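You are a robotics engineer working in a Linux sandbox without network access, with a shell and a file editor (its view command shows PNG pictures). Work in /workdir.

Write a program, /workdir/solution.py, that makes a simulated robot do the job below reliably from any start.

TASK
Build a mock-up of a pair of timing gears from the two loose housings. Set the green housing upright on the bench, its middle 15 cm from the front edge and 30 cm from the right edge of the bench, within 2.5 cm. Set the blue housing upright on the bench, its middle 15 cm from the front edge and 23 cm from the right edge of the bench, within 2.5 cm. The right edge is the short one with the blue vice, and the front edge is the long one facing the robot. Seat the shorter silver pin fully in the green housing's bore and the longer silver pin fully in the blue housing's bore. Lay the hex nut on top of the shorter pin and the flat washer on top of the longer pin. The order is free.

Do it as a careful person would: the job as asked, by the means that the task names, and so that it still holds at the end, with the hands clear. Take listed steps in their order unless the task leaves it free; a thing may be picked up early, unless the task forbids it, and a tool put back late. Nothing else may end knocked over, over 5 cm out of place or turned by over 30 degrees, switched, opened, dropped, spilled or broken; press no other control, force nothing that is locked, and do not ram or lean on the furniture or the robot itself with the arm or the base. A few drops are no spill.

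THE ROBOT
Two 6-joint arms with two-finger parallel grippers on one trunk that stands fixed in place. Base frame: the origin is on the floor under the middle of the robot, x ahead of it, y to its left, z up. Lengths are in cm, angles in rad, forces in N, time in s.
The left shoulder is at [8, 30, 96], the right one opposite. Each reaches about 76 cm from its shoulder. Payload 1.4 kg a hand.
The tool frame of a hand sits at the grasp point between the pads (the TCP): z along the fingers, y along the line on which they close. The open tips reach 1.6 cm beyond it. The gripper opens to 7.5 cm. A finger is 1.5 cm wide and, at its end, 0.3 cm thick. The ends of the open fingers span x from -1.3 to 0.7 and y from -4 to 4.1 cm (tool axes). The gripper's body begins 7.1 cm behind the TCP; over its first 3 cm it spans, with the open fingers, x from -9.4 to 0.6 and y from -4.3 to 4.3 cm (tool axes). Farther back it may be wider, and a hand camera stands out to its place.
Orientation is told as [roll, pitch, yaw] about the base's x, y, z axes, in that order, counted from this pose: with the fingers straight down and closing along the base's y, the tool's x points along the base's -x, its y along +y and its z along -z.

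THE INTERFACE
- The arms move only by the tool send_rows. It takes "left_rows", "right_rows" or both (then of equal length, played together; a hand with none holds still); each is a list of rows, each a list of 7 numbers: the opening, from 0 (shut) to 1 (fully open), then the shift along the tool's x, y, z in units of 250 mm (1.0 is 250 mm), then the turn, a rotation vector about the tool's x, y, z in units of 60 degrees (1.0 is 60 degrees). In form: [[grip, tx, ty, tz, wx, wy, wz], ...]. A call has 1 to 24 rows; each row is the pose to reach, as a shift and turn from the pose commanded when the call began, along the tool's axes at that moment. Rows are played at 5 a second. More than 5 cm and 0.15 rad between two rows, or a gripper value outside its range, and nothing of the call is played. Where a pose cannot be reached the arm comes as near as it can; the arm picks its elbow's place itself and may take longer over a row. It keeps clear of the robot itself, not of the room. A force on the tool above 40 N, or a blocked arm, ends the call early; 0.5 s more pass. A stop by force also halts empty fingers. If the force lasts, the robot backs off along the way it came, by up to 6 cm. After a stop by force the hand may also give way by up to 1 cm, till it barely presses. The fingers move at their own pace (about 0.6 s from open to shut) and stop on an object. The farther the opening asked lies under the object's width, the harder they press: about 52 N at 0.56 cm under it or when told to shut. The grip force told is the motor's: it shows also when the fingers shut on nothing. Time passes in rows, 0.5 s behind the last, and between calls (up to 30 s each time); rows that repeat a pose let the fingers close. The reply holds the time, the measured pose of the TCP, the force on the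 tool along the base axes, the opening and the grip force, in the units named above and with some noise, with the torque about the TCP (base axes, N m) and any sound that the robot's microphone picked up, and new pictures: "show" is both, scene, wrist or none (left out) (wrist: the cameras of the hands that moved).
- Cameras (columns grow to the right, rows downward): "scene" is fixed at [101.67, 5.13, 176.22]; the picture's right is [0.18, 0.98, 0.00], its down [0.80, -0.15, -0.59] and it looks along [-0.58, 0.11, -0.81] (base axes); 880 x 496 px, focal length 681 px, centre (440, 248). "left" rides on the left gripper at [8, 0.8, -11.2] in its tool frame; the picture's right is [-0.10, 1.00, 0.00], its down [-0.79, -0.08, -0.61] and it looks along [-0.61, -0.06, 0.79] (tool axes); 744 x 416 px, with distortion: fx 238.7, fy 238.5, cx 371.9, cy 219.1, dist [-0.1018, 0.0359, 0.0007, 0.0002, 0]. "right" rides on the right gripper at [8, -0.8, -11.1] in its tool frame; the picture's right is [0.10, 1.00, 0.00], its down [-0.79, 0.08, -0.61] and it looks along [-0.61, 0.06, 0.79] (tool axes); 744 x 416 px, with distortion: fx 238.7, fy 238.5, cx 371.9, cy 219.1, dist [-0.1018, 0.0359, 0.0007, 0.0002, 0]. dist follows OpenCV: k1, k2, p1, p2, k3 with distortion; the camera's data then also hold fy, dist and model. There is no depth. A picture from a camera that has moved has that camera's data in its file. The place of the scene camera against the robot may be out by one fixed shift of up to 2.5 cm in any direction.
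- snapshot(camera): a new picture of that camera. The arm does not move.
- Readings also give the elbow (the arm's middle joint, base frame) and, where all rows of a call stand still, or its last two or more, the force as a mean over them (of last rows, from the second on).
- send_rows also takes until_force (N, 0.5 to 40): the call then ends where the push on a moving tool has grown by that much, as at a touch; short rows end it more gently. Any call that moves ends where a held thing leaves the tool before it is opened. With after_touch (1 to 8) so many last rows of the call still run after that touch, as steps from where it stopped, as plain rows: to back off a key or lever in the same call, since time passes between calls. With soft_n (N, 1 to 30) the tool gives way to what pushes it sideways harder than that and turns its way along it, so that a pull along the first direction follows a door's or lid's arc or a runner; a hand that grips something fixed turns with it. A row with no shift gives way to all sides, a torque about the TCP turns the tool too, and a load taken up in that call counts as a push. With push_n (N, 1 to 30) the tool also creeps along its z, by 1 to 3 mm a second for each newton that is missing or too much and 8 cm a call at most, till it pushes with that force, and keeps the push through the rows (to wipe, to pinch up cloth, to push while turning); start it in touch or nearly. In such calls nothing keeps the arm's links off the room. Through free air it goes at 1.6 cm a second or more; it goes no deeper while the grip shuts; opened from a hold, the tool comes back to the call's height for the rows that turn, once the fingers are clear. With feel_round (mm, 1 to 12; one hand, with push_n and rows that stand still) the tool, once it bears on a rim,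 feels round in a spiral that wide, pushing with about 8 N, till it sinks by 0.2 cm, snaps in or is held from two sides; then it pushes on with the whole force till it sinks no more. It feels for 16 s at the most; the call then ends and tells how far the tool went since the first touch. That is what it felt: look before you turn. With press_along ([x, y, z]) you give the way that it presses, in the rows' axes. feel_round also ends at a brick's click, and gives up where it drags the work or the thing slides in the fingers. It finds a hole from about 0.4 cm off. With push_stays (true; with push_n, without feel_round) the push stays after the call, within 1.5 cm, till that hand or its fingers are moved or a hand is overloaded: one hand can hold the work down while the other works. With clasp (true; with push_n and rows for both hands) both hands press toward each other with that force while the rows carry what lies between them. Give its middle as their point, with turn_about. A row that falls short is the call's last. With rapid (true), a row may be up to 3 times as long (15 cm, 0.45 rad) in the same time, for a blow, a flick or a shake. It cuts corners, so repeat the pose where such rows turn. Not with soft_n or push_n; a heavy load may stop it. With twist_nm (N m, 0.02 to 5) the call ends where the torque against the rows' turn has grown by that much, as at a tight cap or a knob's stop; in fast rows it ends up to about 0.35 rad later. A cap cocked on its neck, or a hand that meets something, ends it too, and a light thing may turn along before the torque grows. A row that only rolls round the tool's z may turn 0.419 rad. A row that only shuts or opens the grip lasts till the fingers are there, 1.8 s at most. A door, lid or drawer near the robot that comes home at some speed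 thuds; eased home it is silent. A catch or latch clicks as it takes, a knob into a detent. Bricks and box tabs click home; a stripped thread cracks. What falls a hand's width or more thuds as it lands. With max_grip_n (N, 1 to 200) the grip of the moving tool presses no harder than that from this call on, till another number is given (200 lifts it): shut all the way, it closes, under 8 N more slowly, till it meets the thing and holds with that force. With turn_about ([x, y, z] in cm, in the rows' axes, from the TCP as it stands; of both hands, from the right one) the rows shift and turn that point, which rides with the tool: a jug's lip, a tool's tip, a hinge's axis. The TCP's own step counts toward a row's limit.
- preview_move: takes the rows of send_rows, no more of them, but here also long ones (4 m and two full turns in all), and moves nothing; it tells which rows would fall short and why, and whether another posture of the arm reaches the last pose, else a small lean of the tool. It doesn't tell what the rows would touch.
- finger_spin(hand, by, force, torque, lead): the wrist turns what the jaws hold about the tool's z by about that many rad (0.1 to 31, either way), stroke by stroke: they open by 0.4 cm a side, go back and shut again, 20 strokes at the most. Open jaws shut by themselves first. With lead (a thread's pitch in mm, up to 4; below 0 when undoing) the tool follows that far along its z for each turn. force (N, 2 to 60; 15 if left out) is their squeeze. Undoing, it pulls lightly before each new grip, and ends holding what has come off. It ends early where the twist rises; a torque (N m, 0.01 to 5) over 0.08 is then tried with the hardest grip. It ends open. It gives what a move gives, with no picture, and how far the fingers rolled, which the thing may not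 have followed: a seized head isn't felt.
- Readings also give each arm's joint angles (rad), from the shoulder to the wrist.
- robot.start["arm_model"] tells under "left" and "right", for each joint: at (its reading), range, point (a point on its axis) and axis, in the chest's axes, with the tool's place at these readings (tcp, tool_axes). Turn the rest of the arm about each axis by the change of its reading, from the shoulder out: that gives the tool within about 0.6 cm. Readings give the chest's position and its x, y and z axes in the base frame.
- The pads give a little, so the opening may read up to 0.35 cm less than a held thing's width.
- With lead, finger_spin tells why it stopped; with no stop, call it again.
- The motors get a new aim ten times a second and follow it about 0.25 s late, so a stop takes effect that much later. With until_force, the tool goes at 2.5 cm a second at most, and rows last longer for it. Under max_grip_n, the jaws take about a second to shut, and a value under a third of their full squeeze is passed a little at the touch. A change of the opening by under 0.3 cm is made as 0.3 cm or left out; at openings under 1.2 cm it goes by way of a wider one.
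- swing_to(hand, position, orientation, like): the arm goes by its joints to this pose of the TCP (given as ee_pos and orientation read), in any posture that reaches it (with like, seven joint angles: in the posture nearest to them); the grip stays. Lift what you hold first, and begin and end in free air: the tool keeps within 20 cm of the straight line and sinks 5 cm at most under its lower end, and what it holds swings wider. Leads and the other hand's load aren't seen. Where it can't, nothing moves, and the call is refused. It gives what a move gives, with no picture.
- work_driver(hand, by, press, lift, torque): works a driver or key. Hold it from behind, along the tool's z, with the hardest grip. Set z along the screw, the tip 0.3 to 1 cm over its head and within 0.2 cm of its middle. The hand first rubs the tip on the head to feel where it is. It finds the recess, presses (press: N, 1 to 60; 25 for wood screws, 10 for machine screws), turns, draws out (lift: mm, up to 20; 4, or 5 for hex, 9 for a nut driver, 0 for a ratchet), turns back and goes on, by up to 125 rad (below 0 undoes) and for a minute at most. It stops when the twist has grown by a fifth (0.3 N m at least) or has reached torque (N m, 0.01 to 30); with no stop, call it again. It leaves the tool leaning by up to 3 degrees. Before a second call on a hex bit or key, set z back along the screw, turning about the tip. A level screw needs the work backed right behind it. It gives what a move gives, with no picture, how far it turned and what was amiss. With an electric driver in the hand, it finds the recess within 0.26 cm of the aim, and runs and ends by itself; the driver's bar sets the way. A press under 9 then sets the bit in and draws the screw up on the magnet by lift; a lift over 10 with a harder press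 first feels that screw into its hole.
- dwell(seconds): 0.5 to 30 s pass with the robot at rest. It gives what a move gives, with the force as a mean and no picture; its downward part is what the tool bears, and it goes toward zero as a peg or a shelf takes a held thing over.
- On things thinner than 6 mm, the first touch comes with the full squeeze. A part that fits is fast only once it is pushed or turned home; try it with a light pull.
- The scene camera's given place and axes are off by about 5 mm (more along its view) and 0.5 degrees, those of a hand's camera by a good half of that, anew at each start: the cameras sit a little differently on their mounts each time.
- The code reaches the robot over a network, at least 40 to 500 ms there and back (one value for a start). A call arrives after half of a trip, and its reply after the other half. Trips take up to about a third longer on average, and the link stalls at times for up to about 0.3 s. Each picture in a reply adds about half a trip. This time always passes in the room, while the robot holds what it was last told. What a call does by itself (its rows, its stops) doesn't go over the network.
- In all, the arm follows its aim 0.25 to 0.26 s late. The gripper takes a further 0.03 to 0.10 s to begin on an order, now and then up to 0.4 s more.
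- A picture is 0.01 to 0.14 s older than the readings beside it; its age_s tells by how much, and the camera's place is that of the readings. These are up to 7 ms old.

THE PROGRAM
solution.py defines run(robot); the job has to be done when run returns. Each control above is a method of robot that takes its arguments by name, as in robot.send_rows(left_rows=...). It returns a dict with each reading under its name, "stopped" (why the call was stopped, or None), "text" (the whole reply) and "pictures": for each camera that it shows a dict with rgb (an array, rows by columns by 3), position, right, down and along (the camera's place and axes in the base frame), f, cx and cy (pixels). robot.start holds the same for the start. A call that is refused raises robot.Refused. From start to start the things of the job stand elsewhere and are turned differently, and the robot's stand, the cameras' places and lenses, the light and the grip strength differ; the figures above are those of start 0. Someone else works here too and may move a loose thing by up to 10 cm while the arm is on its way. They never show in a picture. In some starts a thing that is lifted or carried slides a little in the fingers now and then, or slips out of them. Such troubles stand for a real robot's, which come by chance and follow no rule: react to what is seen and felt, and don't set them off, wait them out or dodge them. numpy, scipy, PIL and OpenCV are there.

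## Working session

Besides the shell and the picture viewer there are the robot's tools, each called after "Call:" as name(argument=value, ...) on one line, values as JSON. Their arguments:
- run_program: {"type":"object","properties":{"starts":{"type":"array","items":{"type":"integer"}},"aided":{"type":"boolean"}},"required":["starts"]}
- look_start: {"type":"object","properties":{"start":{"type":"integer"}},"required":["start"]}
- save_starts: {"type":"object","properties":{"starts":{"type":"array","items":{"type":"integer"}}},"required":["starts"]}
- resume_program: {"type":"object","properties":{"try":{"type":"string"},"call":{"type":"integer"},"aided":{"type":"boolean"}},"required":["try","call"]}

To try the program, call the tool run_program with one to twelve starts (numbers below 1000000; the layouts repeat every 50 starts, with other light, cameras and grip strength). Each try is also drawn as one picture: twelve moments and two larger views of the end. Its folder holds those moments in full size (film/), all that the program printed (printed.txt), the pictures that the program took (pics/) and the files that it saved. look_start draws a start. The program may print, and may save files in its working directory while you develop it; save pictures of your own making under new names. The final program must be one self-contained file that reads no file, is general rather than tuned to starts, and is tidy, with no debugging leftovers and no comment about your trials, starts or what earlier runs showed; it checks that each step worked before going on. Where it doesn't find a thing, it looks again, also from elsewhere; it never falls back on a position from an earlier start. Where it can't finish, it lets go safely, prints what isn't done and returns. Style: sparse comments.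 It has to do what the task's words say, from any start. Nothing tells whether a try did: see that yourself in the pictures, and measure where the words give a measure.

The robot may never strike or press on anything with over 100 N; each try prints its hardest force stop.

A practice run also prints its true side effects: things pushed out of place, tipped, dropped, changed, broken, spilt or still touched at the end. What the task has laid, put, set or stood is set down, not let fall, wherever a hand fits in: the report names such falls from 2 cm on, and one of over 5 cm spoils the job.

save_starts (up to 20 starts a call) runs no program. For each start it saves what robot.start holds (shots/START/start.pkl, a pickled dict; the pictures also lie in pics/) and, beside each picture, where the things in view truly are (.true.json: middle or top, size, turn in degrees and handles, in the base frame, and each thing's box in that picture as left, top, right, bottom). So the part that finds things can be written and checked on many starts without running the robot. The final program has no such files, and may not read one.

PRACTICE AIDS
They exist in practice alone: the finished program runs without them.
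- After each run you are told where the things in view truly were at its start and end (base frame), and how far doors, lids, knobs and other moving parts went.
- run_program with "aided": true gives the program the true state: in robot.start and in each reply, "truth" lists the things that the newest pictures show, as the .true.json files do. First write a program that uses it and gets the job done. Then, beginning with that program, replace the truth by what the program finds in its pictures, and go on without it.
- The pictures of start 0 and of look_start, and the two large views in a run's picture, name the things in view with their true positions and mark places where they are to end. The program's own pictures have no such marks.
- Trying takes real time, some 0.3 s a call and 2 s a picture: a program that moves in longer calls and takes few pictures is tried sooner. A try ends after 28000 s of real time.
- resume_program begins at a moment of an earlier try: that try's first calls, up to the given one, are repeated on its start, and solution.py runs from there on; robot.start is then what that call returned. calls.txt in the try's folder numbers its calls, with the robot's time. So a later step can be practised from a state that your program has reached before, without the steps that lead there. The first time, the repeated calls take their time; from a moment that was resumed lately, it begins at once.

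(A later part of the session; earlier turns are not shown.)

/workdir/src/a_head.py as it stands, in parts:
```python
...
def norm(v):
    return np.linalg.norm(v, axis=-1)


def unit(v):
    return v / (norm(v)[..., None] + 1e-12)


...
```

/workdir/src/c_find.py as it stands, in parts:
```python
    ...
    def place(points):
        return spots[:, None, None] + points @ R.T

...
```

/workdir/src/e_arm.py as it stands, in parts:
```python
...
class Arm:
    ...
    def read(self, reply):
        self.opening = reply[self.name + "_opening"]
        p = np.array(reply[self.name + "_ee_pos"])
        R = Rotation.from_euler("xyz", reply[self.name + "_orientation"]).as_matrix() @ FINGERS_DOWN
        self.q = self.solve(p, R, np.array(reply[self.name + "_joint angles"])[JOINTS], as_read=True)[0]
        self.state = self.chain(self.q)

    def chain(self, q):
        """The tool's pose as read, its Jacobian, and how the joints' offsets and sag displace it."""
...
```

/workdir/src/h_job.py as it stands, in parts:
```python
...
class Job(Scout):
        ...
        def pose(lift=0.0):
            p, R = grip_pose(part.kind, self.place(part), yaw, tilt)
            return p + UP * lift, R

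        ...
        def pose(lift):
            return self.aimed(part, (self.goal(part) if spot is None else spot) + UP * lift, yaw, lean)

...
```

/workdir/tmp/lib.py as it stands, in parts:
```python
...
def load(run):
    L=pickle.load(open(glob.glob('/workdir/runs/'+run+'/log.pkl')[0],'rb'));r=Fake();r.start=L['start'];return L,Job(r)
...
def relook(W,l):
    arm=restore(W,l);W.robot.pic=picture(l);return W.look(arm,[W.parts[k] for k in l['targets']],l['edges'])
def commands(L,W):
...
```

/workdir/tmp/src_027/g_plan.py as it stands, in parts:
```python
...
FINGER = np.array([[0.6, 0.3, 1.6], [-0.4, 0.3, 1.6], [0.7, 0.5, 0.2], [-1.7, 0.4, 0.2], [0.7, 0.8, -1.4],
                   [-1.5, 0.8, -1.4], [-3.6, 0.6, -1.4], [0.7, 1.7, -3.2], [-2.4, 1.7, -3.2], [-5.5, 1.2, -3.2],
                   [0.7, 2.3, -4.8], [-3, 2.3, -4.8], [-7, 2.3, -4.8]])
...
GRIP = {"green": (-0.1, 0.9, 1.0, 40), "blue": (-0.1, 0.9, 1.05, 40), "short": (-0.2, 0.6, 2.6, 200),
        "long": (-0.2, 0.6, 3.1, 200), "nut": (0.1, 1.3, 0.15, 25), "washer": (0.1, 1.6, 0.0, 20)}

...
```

Call:
run_program(starts=[75,77,79,83,86,87], aided=true)

```text
start 75: the program ran to its end; ended at 512 s after 306 calls; force stops 0; side effects: none; picture: runs/030_start75/film.png
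truly, at the start (base frame, cm): spare bearing housing middle [45.6, 10.5, 83.0], turned -5.0 degrees; right bench top top [51.0, 24.0, 82.0], turned -90.0 degrees; chipped bearing housing middle [47.4, -28.2, 83.1], turned -34.0 degrees; short aluminium pin middle [51.7, 14.2, 84.4], turned -146.0 degrees; bore top [45.6, 10.5, 82.0], turned 15.0 degrees; aluminium pin middle [59.8, -12.1, 84.8], turned -138.0 degrees; bore top [47.4, -28.2, 82.0], turned -46.0 degrees; nut middle [55.0, 0.9, 82.4], turned -89.0 degrees; washer middle [41.2, -16.8, 82.1], turned 17.0 degrees; parts scale tare button middle [66.4, 15.5, 83.9], slid to -0.0 (shut 0.0, open 0.2)
truly, at the end (base frame, cm): spare bearing housing middle [45.6, 10.5, 83.0], turned -5.0 degrees; right bench top top [51.0, 24.0, 82.0], turned -90.0 degrees; chipped bearing housing middle [47.4, -28.2, 83.1], turned -34.0 degrees; short aluminium pin middle [51.7, 14.2, 84.4], turned -146.0 degrees; bore top [45.6, 10.5, 82.0], turned 15.0 degrees; aluminium pin middle [59.8, -12.1, 84.8], turned -138.0 degrees; bore top [47.4, -28.2, 82.0], turned -46.0 degrees; nut middle [55.0, 0.9, 82.4], turned -89.0 degrees; washer middle [45.0, -11.1, 82.1], turned 12.0 degrees
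truly, parts that move: parts scale tare button slides from 0 (shut) to 2 (open) mm: -0 at the start, -0 to -0 on the way, -0 at the end; vice jaw slides from 0 (shut) to 80 (open) mm: 0 at the start, 0 to 0 on the way, 0 at the end; vice screw bar turns from 0 (shut) to 200 (open) degrees: 0 at the start, 0 to 0 on the way, 0 at the end; spray bottle trigger turns from 0 (shut) to 20 (open) degrees: -0 at the start, -0 to -0 on the way, -0 at the end
-0.25/6:ok -0.25/20:ok -0.25/45:ok -0.10/6:ok -0.10/20:ok -0.10/45:ok -0.40/6:it slipped o -0.40/20:ok -0.40/45:ok 0.35/6:ok 0.35/20:ok 0.35/45:ok
Not done: the blue housing is not in its place
Not done: the green housing is not in its place
Not done: the longer pin is not in its place
Not done: the shorter pin is not in its place
Not done: the nut is not in its place
Not done: the washer is not in its place (it slipped out)
blue 15.9 green 17.7 short 7.1 z2.4 long 20.3 z2.8 nut 13.7 z0.4 washer 14.8 z0.1
looks 74 cpu 26 []

start 77: the program ran to its end; ended at 509 s after 315 calls; force stops 0; side effects: none; picture: runs/030_start77/film.png
truly, at the start (base frame, cm): spare bearing housing middle [48.2, 8.4, 83.0], turned 167.0 degrees; right bench top top [51.0, 29.0, 82.0], turned -90.0 degrees; chipped bearing housing middle [45.7, -19.8, 83.1], turned -111.0 degrees; short aluminium pin middle [59.3, 13.5, 84.4], turned 143.0 degrees; bore top [48.2, 8.4, 82.0], turned -173.0 degrees; aluminium pin middle [63.3, -23.5, 84.8], turned -114.0 degrees; bore top [45.7, -19.8, 82.0], turned -123.0 degrees; nut middle [40.5, 1.8, 82.4], turned -84.0 degrees; washer middle [42.4, -12.9, 82.1], turned -53.0 degrees; parts scale tare button middle [66.4, 20.5, 83.9], slid to -0.0 (shut 0.0, open 0.2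)
truly, at the end (base frame, cm): spare bearing housing middle [48.2, 8.4, 83.0], turned 167.0 degrees; right bench top top [51.0, 29.0, 82.0], turned -90.0 degrees; chipped bearing housing middle [45.7, -19.8, 83.1], turned -111.0 degrees; short aluminium pin middle [59.3, 13.5, 84.4], turned 143.0 degrees; bore top [48.2, 8.4, 82.0], turned -173.0 degrees; aluminium pin middle [63.3, -23.5, 84.8], turned -114.0 degrees; bore top [45.7, -19.8, 82.0], turned -123.0 degrees; nut middle [40.5, 1.8, 82.4], turned -84.0 degrees; washer middle [46.3, -11.9, 82.1], turned -51.0 degrees
truly, parts that move: parts scale tare button slides from 0 (shut) to 2 (open) mm: -0 at the start, -0 to -0 on the way, -0 at the end; vice jaw slides from 0 (shut) to 80 (open) mm: 0 at the start, 0 to 0 on the way, 0 at the end; vice screw bar turns from 0 (shut) to 200 (open) degrees: 0 at the start, 0 to 0 on the way, 0 at the end; spray bottle trigger turns from 0 (shut) to 20 (open) degrees: -0 at the start, -0 to -0 on the way, -0 at the end
-0.25/6:ok -0.25/20:it slipped o -0.25/45:ok -0.10/6:ok -0.10/20:ok -0.10/45:ok -0.40/6:it slipped o -0.40/20:it slipped o -0.40/45:ok 0.35/6:ok 0.35/20:ok 0.35/45:ok
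Not done: the blue housing is not in its place
Not done: the green housing is not in its place
Not done: the longer pin is not in its place
Not done: the shorter pin is not in its place
Not done: the nut is not in its place
Not done: the washer is not in its place (it slipped out)
blue 13.4 green 10.1 short 12.2 z2.4 long 18.0 z2.8 nut 22.1 z0.4 washer 20.6 z0.1
looks 72 cpu 28 []

start 79: the program ran to its end; ended at 433 s after 315 calls; force stops 0; side effects: none; picture: runs/030_start79/film.png
truly, at the start (base frame, cm): spare bearing housing middle [48.9, 27.4, 83.0], turned -169.0 degrees; right bench top top [51.0, 34.0, 82.0], turned -90.0 degrees; chipped bearing housing middle [47.4, -8.0, 83.1], turned -116.0 degrees; short aluminium pin middle [58.0, 16.0, 84.4], turned -61.0 degrees; bore top [48.9, 27.4, 82.0], turned -149.0 degrees; aluminium pin middle [64.6, -21.7, 84.8], turned 81.0 degrees; bore top [47.4, -8.0, 82.0], turned -128.0 degrees; nut middle [41.9, 12.3, 82.4], turned -6.0 degrees; washer middle [41.7, -8.9, 82.1], turned -118.0 degrees
truly, at the end (base frame, cm): spare bearing housing middle [48.9, 27.4, 83.0], turned -169.0 degrees; right bench top top [51.0, 34.0, 82.0], turned -90.0 degrees; chipped bearing housing middle [47.4, -8.0, 83.1], turned -116.0 degrees; short aluminium pin middle [58.0, 16.0, 84.4], turned -61.0 degrees; bore top [48.9, 27.4, 82.0], turned -149.0 degrees; aluminium pin middle [64.6, -21.7, 84.8], turned 81.0 degrees; bore top [47.4, -8.0, 82.0], turned -128.0 degrees; nut middle [41.9, 12.3, 82.4], turned -6.0 degrees; washer middle [47.7, -17.9, 82.1], turned -118.0 degrees; parts scale tare button middle [66.4, 25.5, 83.9], slid to -0.0 (shut 0.0, open 0.2)
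truly, parts that move: parts scale tare button slides from 0 (shut) to 2 (open) mm: -0 at the start, -0 to -0 on the way, -0 at the end; vice jaw slides from 0 (shut) to 80 (open) mm: 0 at the start, 0 to 0 on the way, 0 at the end; vice screw bar turns from 0 (shut) to 200 (open) degrees: 0 at the start, 0 to 0 on the way, 0 at the end; spray bottle trigger turns from 0 (shut) to 20 (open) degrees: -0 at the start, -0 to -0 on the way, -0 at the end
-0.25/6:ok -0.25/20:ok -0.25/45:ok -0.10/6:ok -0.10/20:ok -0.10/45:ok -0.40/6:ok -0.40/20:ok -0.40/45:ok 0.35/6:ok 0.35/20:ok 0.35/45:ok
Not done: the blue housing is not in its place
Not done: the green housing is not in its place
Not done: the longer pin is not in its place
Not done: the shorter pin is not in its place
Not done: the nut is not in its place
Not done: the washer is not in its place
blue 6.8 green 23.6 short 14.6 z2.4 long 22.0 z2.8 nut 16.5 z0.4 washer 17.3 z0.1
looks 75 cpu 23 []

start 83: the program ran to its end; ended at 534 s after 319 calls; force stops 0; side effects: none; picture: runs/030_start83/film.png
truly, at the start (base frame, cm): spare bearing housing middle [49.4, 6.5, 83.0], turned -39.0 degrees; right bench top top [51.0, 29.0, 82.0], turned -90.0 degrees; chipped bearing housing middle [47.0, -25.5, 83.1], turned 3.0 degrees; short aluminium pin middle [54.4, 24.7, 84.4], turned 80.0 degrees; bore top [49.4, 6.5, 82.0], turned -19.0 degrees; aluminium pin middle [52.3, -16.1, 84.8], turned 112.0 degrees; bore top [47.0, -25.5, 82.0], turned -9.0 degrees; nut middle [38.2, 0.3, 82.4], turned -134.0 degrees; washer middle [42.0, -6.6, 82.1], turned -88.0 degrees
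truly, at the end (base frame, cm): spare bearing housing middle [49.4, 6.5, 83.0], turned -39.0 degrees; right bench top top [51.0, 29.0, 82.0], turned -90.0 degrees; chipped bearing housing middle [47.0, -25.5, 83.1], turned 3.0 degrees; short aluminium pin middle [54.4, 24.7, 84.4], turned 80.0 degrees; bore top [49.4, 6.5, 82.0], turned -19.0 degrees; aluminium pin middle [52.3, -16.1, 84.8], turned 112.0 degrees; bore top [47.0, -25.5, 82.0], turned -9.0 degrees; nut middle [38.2, 0.3, 82.4], turned -134.0 degrees; washer middle [42.0, -6.9, 82.1], turned -102.0 degrees; parts scale tare button middle [66.4, 20.5, 83.9], slid to -0.0 (shut 0.0, open 0.2)
truly, parts that move: parts scale tare button slides from 0 (shut) to 2 (open) mm: -0 at the start, -0 to -0 on the way, -0 at the end; vice jaw slides from 0 (shut) to 80 (open) mm: 0 at the start, 0 to 0 on the way, 0 at the end; vice screw bar turns from 0 (shut) to 200 (open) degrees: 0 at the start, 0 to 0 on the way, 0 at the end; spray bottle trigger turns from 0 (shut) to 20 (open) degrees: -0 at the start, -0 to -0 on the way, -0 at the end
-0.25/6:ok -0.25/20:ok -0.25/45:ok -0.10/6:ok -0.10/20:ok -0.10/45:ok -0.40/6:ok -0.40/20:ok -0.40/45:ok 0.35/6:ok 0.35/20:ok 0.35/45:ok
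Not done: the blue housing is not in its place
Not done: the green housing is not in its place
Not done: the longer pin is not in its place
Not done: the shorter pin is not in its place
Not done: the nut is not in its place
Not done: the washer is not in its place
blue 18.2 green 7.9 short 18.9 z2.4 long 10.8 z2.8 nut 29.3 z0.4 washer 13.8 z0.1
looks 76 cpu 26 []

start 86: the program ran to its end; ended at 456 s after 308 calls; force stops 0; side effects: none; picture: runs/030_start86/film.png
truly, at the start (base frame, cm): spare bearing housing middle [44.4, 30.5, 83.0], turned -135.0 degrees; right bench top top [46.0, 34.0, 82.0], turned -90.0 degrees; chipped bearing housing middle [44.3, -15.2, 83.1], turned 5.0 degrees; short aluminium pin middle [55.0, 28.1, 84.4], turned 129.0 degrees; bore top [44.4, 30.5, 82.0], turned -115.0 degrees; aluminium pin middle [55.5, -10.3, 84.8], turned -174.0 degrees; bore top [44.3, -15.2, 82.0], turned -7.0 degrees; nut middle [51.2, 10.1, 82.4], turned -58.0 degrees; washer middle [35.7, -2.7, 82.1], turned -125.0 degrees; vice screw bar middle [70.0, -32.5, 86.6], turned to 0.0 degrees (shut 0.0, open 200.0); vice jaw middle [70.0, -23.7, 88.4], slid to 0.0 (shut 0.0, open 8.0)
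truly, at the end (base frame, cm): spare bearing housing middle [44.4, 30.5, 83.0], turned -135.0 degrees; right bench top top [46.0, 34.0, 82.0], turned -90.0 degrees; chipped bearing housing middle [44.3, -15.2, 83.1], turned 5.0 degrees; short aluminium pin middle [55.0, 28.1, 84.4], turned 129.0 degrees; bore top [44.4, 30.5, 82.0], turned -115.0 degrees; aluminium pin middle [55.5, -10.3, 84.8], turned -174.0 degrees; bore top [44.3, -15.2, 82.0], turned -7.0 degrees; nut middle [51.2, 10.1, 82.4], turned -58.0 degrees; washer middle [41.9, 13.3, 82.1], turned -99.0 degrees; parts scale tare button middle [61.4, 25.5, 83.9], slid to -0.0 (shut 0.0, open 0.2)
truly, parts that move: vice screw bar turns from 0 (shut) to 200 (open) degrees: 0 at the start, 0 to 0 on the way, 0 at the end; vice jaw slides from 0 (shut) to 80 (open) mm: 0 at the start, 0 to 0 on the way, 0 at the end; parts scale tare button slides from 0 (shut) to 2 (open) mm: -0 at the start, -0 to -0 on the way, -0 at the end; spray bottle trigger turns from 0 (shut) to 20 (open) degrees: -0 at the start, -0 to -0 on the way, -0 at the end
-0.25/6:ok -0.25/20:ok -0.25/45:ok -0.10/6:it slipped o -0.10/20:ok -0.10/45:ok -0.40/6:it slipped o -0.40/20:ok -0.40/45:ok 0.35/6:ok 0.35/20:ok 0.35/45:ok
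Not done: the blue housing is not in its place
Not done: the green housing is not in its place
Not done: the longer pin is not in its place
Not done: the shorter pin is not in its place
Not done: the nut is not in its place
Not done: the washer is not in its place (it slipped out)
blue 12.5 green 26.6 short 10.9 z2.4 long 12.2 z2.8 nut 18.4 z0.4 washer 27.2 z0.1
looks 75 cpu 28 []

start 87: the program ran to its end; ended at 459 s after 294 calls; force stops 0; side effects: none; picture: runs/030_start87/film.png
truly, at the start (base frame, cm): spare bearing housing middle [43.0, 18.1, 83.0], turned 19.0 degrees; right bench top top [46.0, 24.0, 82.0], turned -90.0 degrees; chipped bearing housing middle [40.4, -28.5, 83.1], turned -79.0 degrees; short aluminium pin middle [47.6, 2.2, 84.4], turned 37.0 degrees; bore top [43.0, 18.1, 82.0], turned 39.0 degrees; aluminium pin middle [57.7, -32.0, 84.8], turned 160.0 degrees; bore top [40.4, -28.5, 82.0], turned -91.0 degrees; nut middle [36.9, 8.2, 82.4], turned -29.0 degrees; washer middle [39.0, -12.1, 82.1], turned -105.0 degrees; parts scale tare button middle [61.4, 15.5, 83.9], slid to -0.0 (shut 0.0, open 0.2); pad of batch cards middle [65.0, 40.0, 82.4], turned -93.0 degrees; vice jaw middle [70.0, -33.7, 88.4], slid to 0.0 (shut 0.0, open 8.0)
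truly, at the end (base frame, cm): spare bearing housing middle [43.0, 18.1, 83.0], turned 19.0 degrees; right bench top top [46.0, 24.0, 82.0], turned -90.0 degrees; chipped bearing housing middle [40.4, -28.5, 83.1], turned -79.0 degrees; short aluminium pin middle [47.6, 2.2, 84.4], turned 37.0 degrees; bore top [43.0, 18.1, 82.0], turned 39.0 degrees; aluminium pin middle [57.7, -32.0, 84.8], turned 160.0 degrees; bore top [40.4, -28.5, 82.0], turned -91.0 degrees; nut middle [36.9, 8.2, 82.4], turned -29.0 degrees; washer middle [38.0, -5.2, 82.1], turned -97.0 degrees; parts scale tare button middle [61.4, 15.5, 83.9], slid to -0.0 (shut 0.0, open 0.2); pad of batch cards middle [65.0, 40.0, 82.4], turned -93.0 degrees; vice jaw middle [70.0, -33.7, 88.4], slid to 0.0 (shut 0.0, open 8.0)
truly, parts that move: parts scale tare button slides from 0 (shut) to 2 (open) mm: -0 at the start, -0 to -0 on the way, -0 at the end; vice jaw slides from 0 (shut) to 80 (open) mm: 0 at the start, 0 to 0 on the way, 0 at the end; vice screw bar turns from 0 (shut) to 200 (open) degrees: 0 at the start, 0 to 0 on the way, 0 at the end; spray bottle trigger turns from 0 (shut) to 20 (open) degrees: -0 at the start, -0 to -0 on the way, -0 at the end
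-0.25/6:ok -0.25/20:ok -0.25/45:ok -0.10/6:ok -0.10/20:ok -0.10/45:ok -0.40/6:ok -0.40/20:it slipped o -0.40/45:ok 0.35/6:ok 0.35/20:ok 0.35/45:ok
Not done: the blue housing is not in its place
Not done: the green housing is not in its place
Not done: the longer pin is not in its place
Not done: the shorter pin is not in its place
Not done: the nut is not in its place
Not done: the washer is not in its place (it slipped out)
blue 16.8 green 24.4 short 16.6 z2.4 long 17.7 z2.8 nut 12.3 z0.4 washer 33.3 z0.1
looks 74 cpu 27 []
```

```bash
cd /workdir; cat > tmp/wg2.py <<'E'
exec(open('/workdir/tmp/lib.py').read())
rows=[]
for run in sys.argv[1:]:
    L,W=load(run);C=commands(L,W);w=W.parts['washer']
    for j,c in enumerate(C):
        if j and C[j-1]['kw'].get('max_grip_n')==4:
            k=[k for k,l in enumerate(L['looks']) if l['call']<c['i']][-1]
            relook(W,L['looks'][k]);arm=[x for x in W.arms if x.name==c['arm']][0]
            p0,R=arm.pose(state=arm.chain(c['q']));E=W.place(w);out=unit(-R[:,0]*[1,1,0])
            n=j+1;slip=''
            while C[n]['kw'][arm.name+'_rows'][-1][0]==0:
                if not slip and C[n]['rep'][arm.name+'_opening']<2: slip='SLIP call +%d z %.1f %s'%(n-j,C[n-1]['T']['washer'][0][2]-82.1,(C[n]['rep']['stopped'] or '')[:18])
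                n+=1
            d=np.array(C[n+1]['T']['washer'][0])-C[n-1]['T']['washer'][0]
            rows.append((c['kw']['max_grip_n'],((E-p0)@R)[0],run[9:],np.degrees(np.arcsin(R[:,2]@out)),(p0+R@FINGER[0])[2]-82,c['rep'][arm.name+'_opening'],C[n-1]['rep'][arm.name+'_opening'],C[n-1]['T']['washer'][1],norm(d[:2]),slip))
for r in sorted(rows): print('F%2d x %5.2f  %3s tilt %2.0f tip %5.2f open %.2f %.2f wtilt %2d release %.1f %s'%r)
E
python3 tmp/wg2.py $(ls runs | grep ^030_)
```

```text
F 6 x -0.41   79 tilt  9 tip  0.05 open 2.27 2.29 wtilt  1 release 0.0 
F 6 x -0.40   87 tilt  9 tip  0.03 open 2.29 2.29 wtilt  0 release 0.0 
F 6 x -0.39   75 tilt 10 tip  0.11 open 2.28 0.00 wtilt  0 release 0.0 SLIP call +1 z 0.0 stopped in row 3 (
F 6 x -0.37   86 tilt 10 tip  0.10 open 2.28 0.00 wtilt  0 release 0.0 SLIP call +1 z 0.0 stopped in row 3 (
F 6 x -0.29   79 tilt 10 tip  0.04 open 2.29 2.29 wtilt  0 release 0.1 
F 6 x -0.27   75 tilt  9 tip  0.08 open 2.30 2.30 wtilt  0 release 0.0 
F 6 x -0.27   77 tilt 10 tip  0.15 open 2.29 0.00 wtilt  0 release 0.0 SLIP call +2 z 1.1 stopped in row 10 
F 6 x -0.25   86 tilt 11 tip  0.10 open 2.30 2.30 wtilt  0 release 0.0 
F 6 x -0.25   83 tilt 10 tip  0.11 open 2.29 2.29 wtilt  1 release 0.1 
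F 6 x -0.24   87 tilt 10 tip  0.06 open 2.29 2.29 wtilt  0 release 0.0 
F 6 x -0.21   79 tilt  9 tip  0.02 open 2.29 2.29 wtilt  0 release 0.0 
F 6 x -0.21   87 tilt 10 tip  0.08 open 2.29 2.29 wtilt  0 release 0.0 
F 6 x -0.17   86 tilt  9 tip  0.11 open 2.30 0.00 wtilt  0 release 0.0 SLIP call +3 z 1.5 stopped in row 8 (
F 6 x -0.14   83 tilt 10 tip  0.08 open 2.29 2.29 wtilt  1 release 0.1 
F 6 x -0.07   75 tilt 10 tip  0.05 open 2.30 2.30 wtilt  0 release 0.1 
F 6 x -0.01   77 tilt 10 tip  0.13 open 2.29 2.29 wtilt  0 release 0.0 
F 6 x  0.01   83 tilt  9 tip  0.09 open 2.33 2.33 wtilt  0 release 0.0 
F 6 x  0.14   77 tilt 10 tip  0.12 open 2.29 2.29 wtilt  0 release 0.0 
F 6 x  0.26   77 tilt 10 tip  0.12 open 2.29 2.29 wtilt  0 release 0.0 
F 6 x  0.32   83 tilt 10 tip  0.07 open 2.29 2.29 wtilt  1 release 0.0 
F 6 x  0.35   75 tilt 10 tip  0.05 open 2.30 2.30 wtilt  0 release 0.0 
F 6 x  0.43   86 tilt 10 tip  0.14 open 2.28 2.28 wtilt  0 release 0.0 
F 6 x  0.44   87 tilt  9 tip  0.09 open 2.29 2.29 wtilt  0 release 0.0 
F 6 x  0.55   79 tilt  9 tip  0.03 open 2.29 2.29 wtilt  0 release 0.0 
F20 x -0.48   83 tilt  9 tip  0.10 open 2.25 2.25 wtilt  0 release 0.0 
F20 x -0.47   87 tilt  9 tip  0.07 open 2.26 0.00 wtilt  0 release 0.0 SLIP call +1 z 0.0 stopped in row 4 (
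F20 x -0.41   83 tilt 10 tip  0.06 open 2.25 2.25 wtilt  1 release 0.0 
F20 x -0.38   77 tilt 10 tip  0.14 open 2.25 0.00 wtilt  0 release 0.0 SLIP call +1 z 0.0 stopped in row 4 (
F20 x -0.38   77 tilt 10 tip  0.10 open 2.25 0.00 wtilt  0 release 0.0 SLIP call +1 z 0.0 stopped in row 3 (
F20 x -0.36   79 tilt  9 tip  0.05 open 2.26 2.26 wtilt  1 release 0.0 
F20 x -0.29   86 tilt 10 tip  0.11 open 2.25 2.25 wtilt  0 release 0.0 
F20 x -0.26   87 tilt 10 tip  0.13 open 2.26 2.26 wtilt  3 release 0.0 
F20 x -0.25   75 tilt  9 tip  0.07 open 2.25 2.25 wtilt  1 release 0.0 
F20 x -0.20   75 tilt 10 tip  0.08 open 2.25 2.25 wtilt  0 release 0.0 
F20 x -0.17   75 tilt 10 tip  0.01 open 2.25 2.25 wtilt  0 release 0.0 
F20 x -0.11   87 tilt 10 tip  0.08 open 2.26 2.26 wtilt  0 release 0.1 
F20 x -0.10   86 tilt 10 tip  0.11 open 2.25 2.25 wtilt  0 release 0.0 
F20 x -0.08   79 tilt 10 tip  0.04 open 2.26 2.26 wtilt  1 release 0.0 
F20 x  0.03   86 tilt 10 tip -0.02 open 2.25 2.25 wtilt  1 release 0.0 
F20 x  0.07   77 tilt  9 tip  0.11 open 2.27 2.27 wtilt  1 release 0.1 
F20 x  0.08   79 tilt 10 tip  0.05 open 2.26 2.26 wtilt  0 release 0.0 
F20 x  0.12   83 tilt 10 tip  0.15 open 2.25 2.25 wtilt  0 release 0.0 
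F20 x  0.18   75 tilt 10 tip  0.00 open 2.25 2.25 wtilt  1 release 0.0 
F20 x  0.26   79 tilt 10 tip  0.04 open 2.26 2.26 wtilt  1 release 0.0 
F20 x  0.29   77 tilt 10 tip  0.10 open 2.27 2.27 wtilt  0 release 0.0 
F20 x  0.35   83 tilt 10 tip  0.07 open 2.25 2.25 wtilt  0 release 0.0 
F20 x  0.40   87 tilt 10 tip  0.08 open 2.26 2.26 wtilt  0 release 0.0 
F20 x  0.49   86 tilt 10 tip  0.13 open 2.24 2.24 wtilt  0 release 0.0 
F45 x -0.51   87 tilt  9 tip  0.08 open 2.20 2.20 wtilt  0 release 0.0 
F45 x -0.35   87 tilt  9 tip -0.01 open 2.23 2.23 wtilt  0 release 0.0 
F45 x -0.35   77 tilt 10 tip  0.11 open 2.21 2.21 wtilt  0 release 0.0 
F45 x -0.33   79 tilt 10 tip  0.07 open 2.21 2.21 wtilt  1 release 0.0 
F45 x -0.28   83 tilt 10 tip  0.09 open 2.21 2.21 wtilt  1 release 0.0 
F45 x -0.27   87 tilt  9 tip  0.02 open 2.23 2.23 wtilt  1 release 0.0 
F45 x -0.24   75 tilt 10 tip  0.08 open 2.23 2.23 wtilt  0 release 0.0 
F45 x -0.22   75 tilt  9 tip  0.09 open 2.23 2.23 wtilt  0 release 0.0 
F45 x -0.22   86 tilt 10 tip  0.14 open 2.21 2.21 wtilt  0 release 0.0 
F45 x -0.20   77 tilt 10 tip  0.13 open 2.21 2.21 wtilt  0 release 0.0 
F45 x -0.18   86 tilt 10 tip  0.18 open 2.23 2.23 wtilt  1 release 0.0 
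F45 x -0.16   75 tilt  9 tip  0.03 open 2.23 2.23 wtilt  0 release 0.1 
F45 x -0.13   79 tilt 10 tip  0.03 open 2.22 2.22 wtilt  1 release 0.0 
F45 x -0.07   83 tilt  9 tip  0.09 open 2.23 2.23 wtilt  1 release 0.0 
F45 x -0.05   77 tilt 10 tip  0.15 open 2.21 2.21 wtilt  0 release 0.0 
F45 x -0.02   83 tilt 10 tip  0.07 open 2.23 2.23 wtilt  1 release 0.1 
F45 x -0.01   86 tilt 10 tip  0.09 open 2.23 2.23 wtilt  1 release 0.1 
F45 x  0.05   79 tilt 10 tip  0.03 open 2.22 2.22 wtilt  1 release 0.0 
F45 x  0.17   83 tilt 10 tip  0.07 open 2.23 2.23 wtilt  1 release 0.0 
F45 x  0.24   79 tilt 10 tip  0.07 open 2.22 2.22 wtilt  0 release 0.0 
F45 x  0.31   87 tilt  9 tip  0.07 open 2.20 2.20 wtilt  1 release 0.0 
F45 x  0.36   77 tilt 10 tip  0.13 open 2.21 2.21 wtilt  1 release 0.0 
F45 x  0.43   86 tilt 10 tip  0.11 open 2.21 2.21 wtilt  1 release 0.0 
F45 x  0.52   75 tilt  9 tip  0.08 open 2.21 2.21 wtilt  1 release 0.0 
```

```bash
cd /workdir; sed -i 's/"washer": (0.1, 1.6, 0.0, 20)/"washer": (0.25, 1.6, 0.0, 45)/' src/g_plan.py; grep -n '"washer": (0.25' src/g_plan.py; ./build.sh dev
```

```text
13:        "long": (-0.2, 0.6, 3.1, 200), "nut": (0.1, 1.3, 0.15, 25), "washer": (0.25, 1.6, 0.0, 45)}
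```

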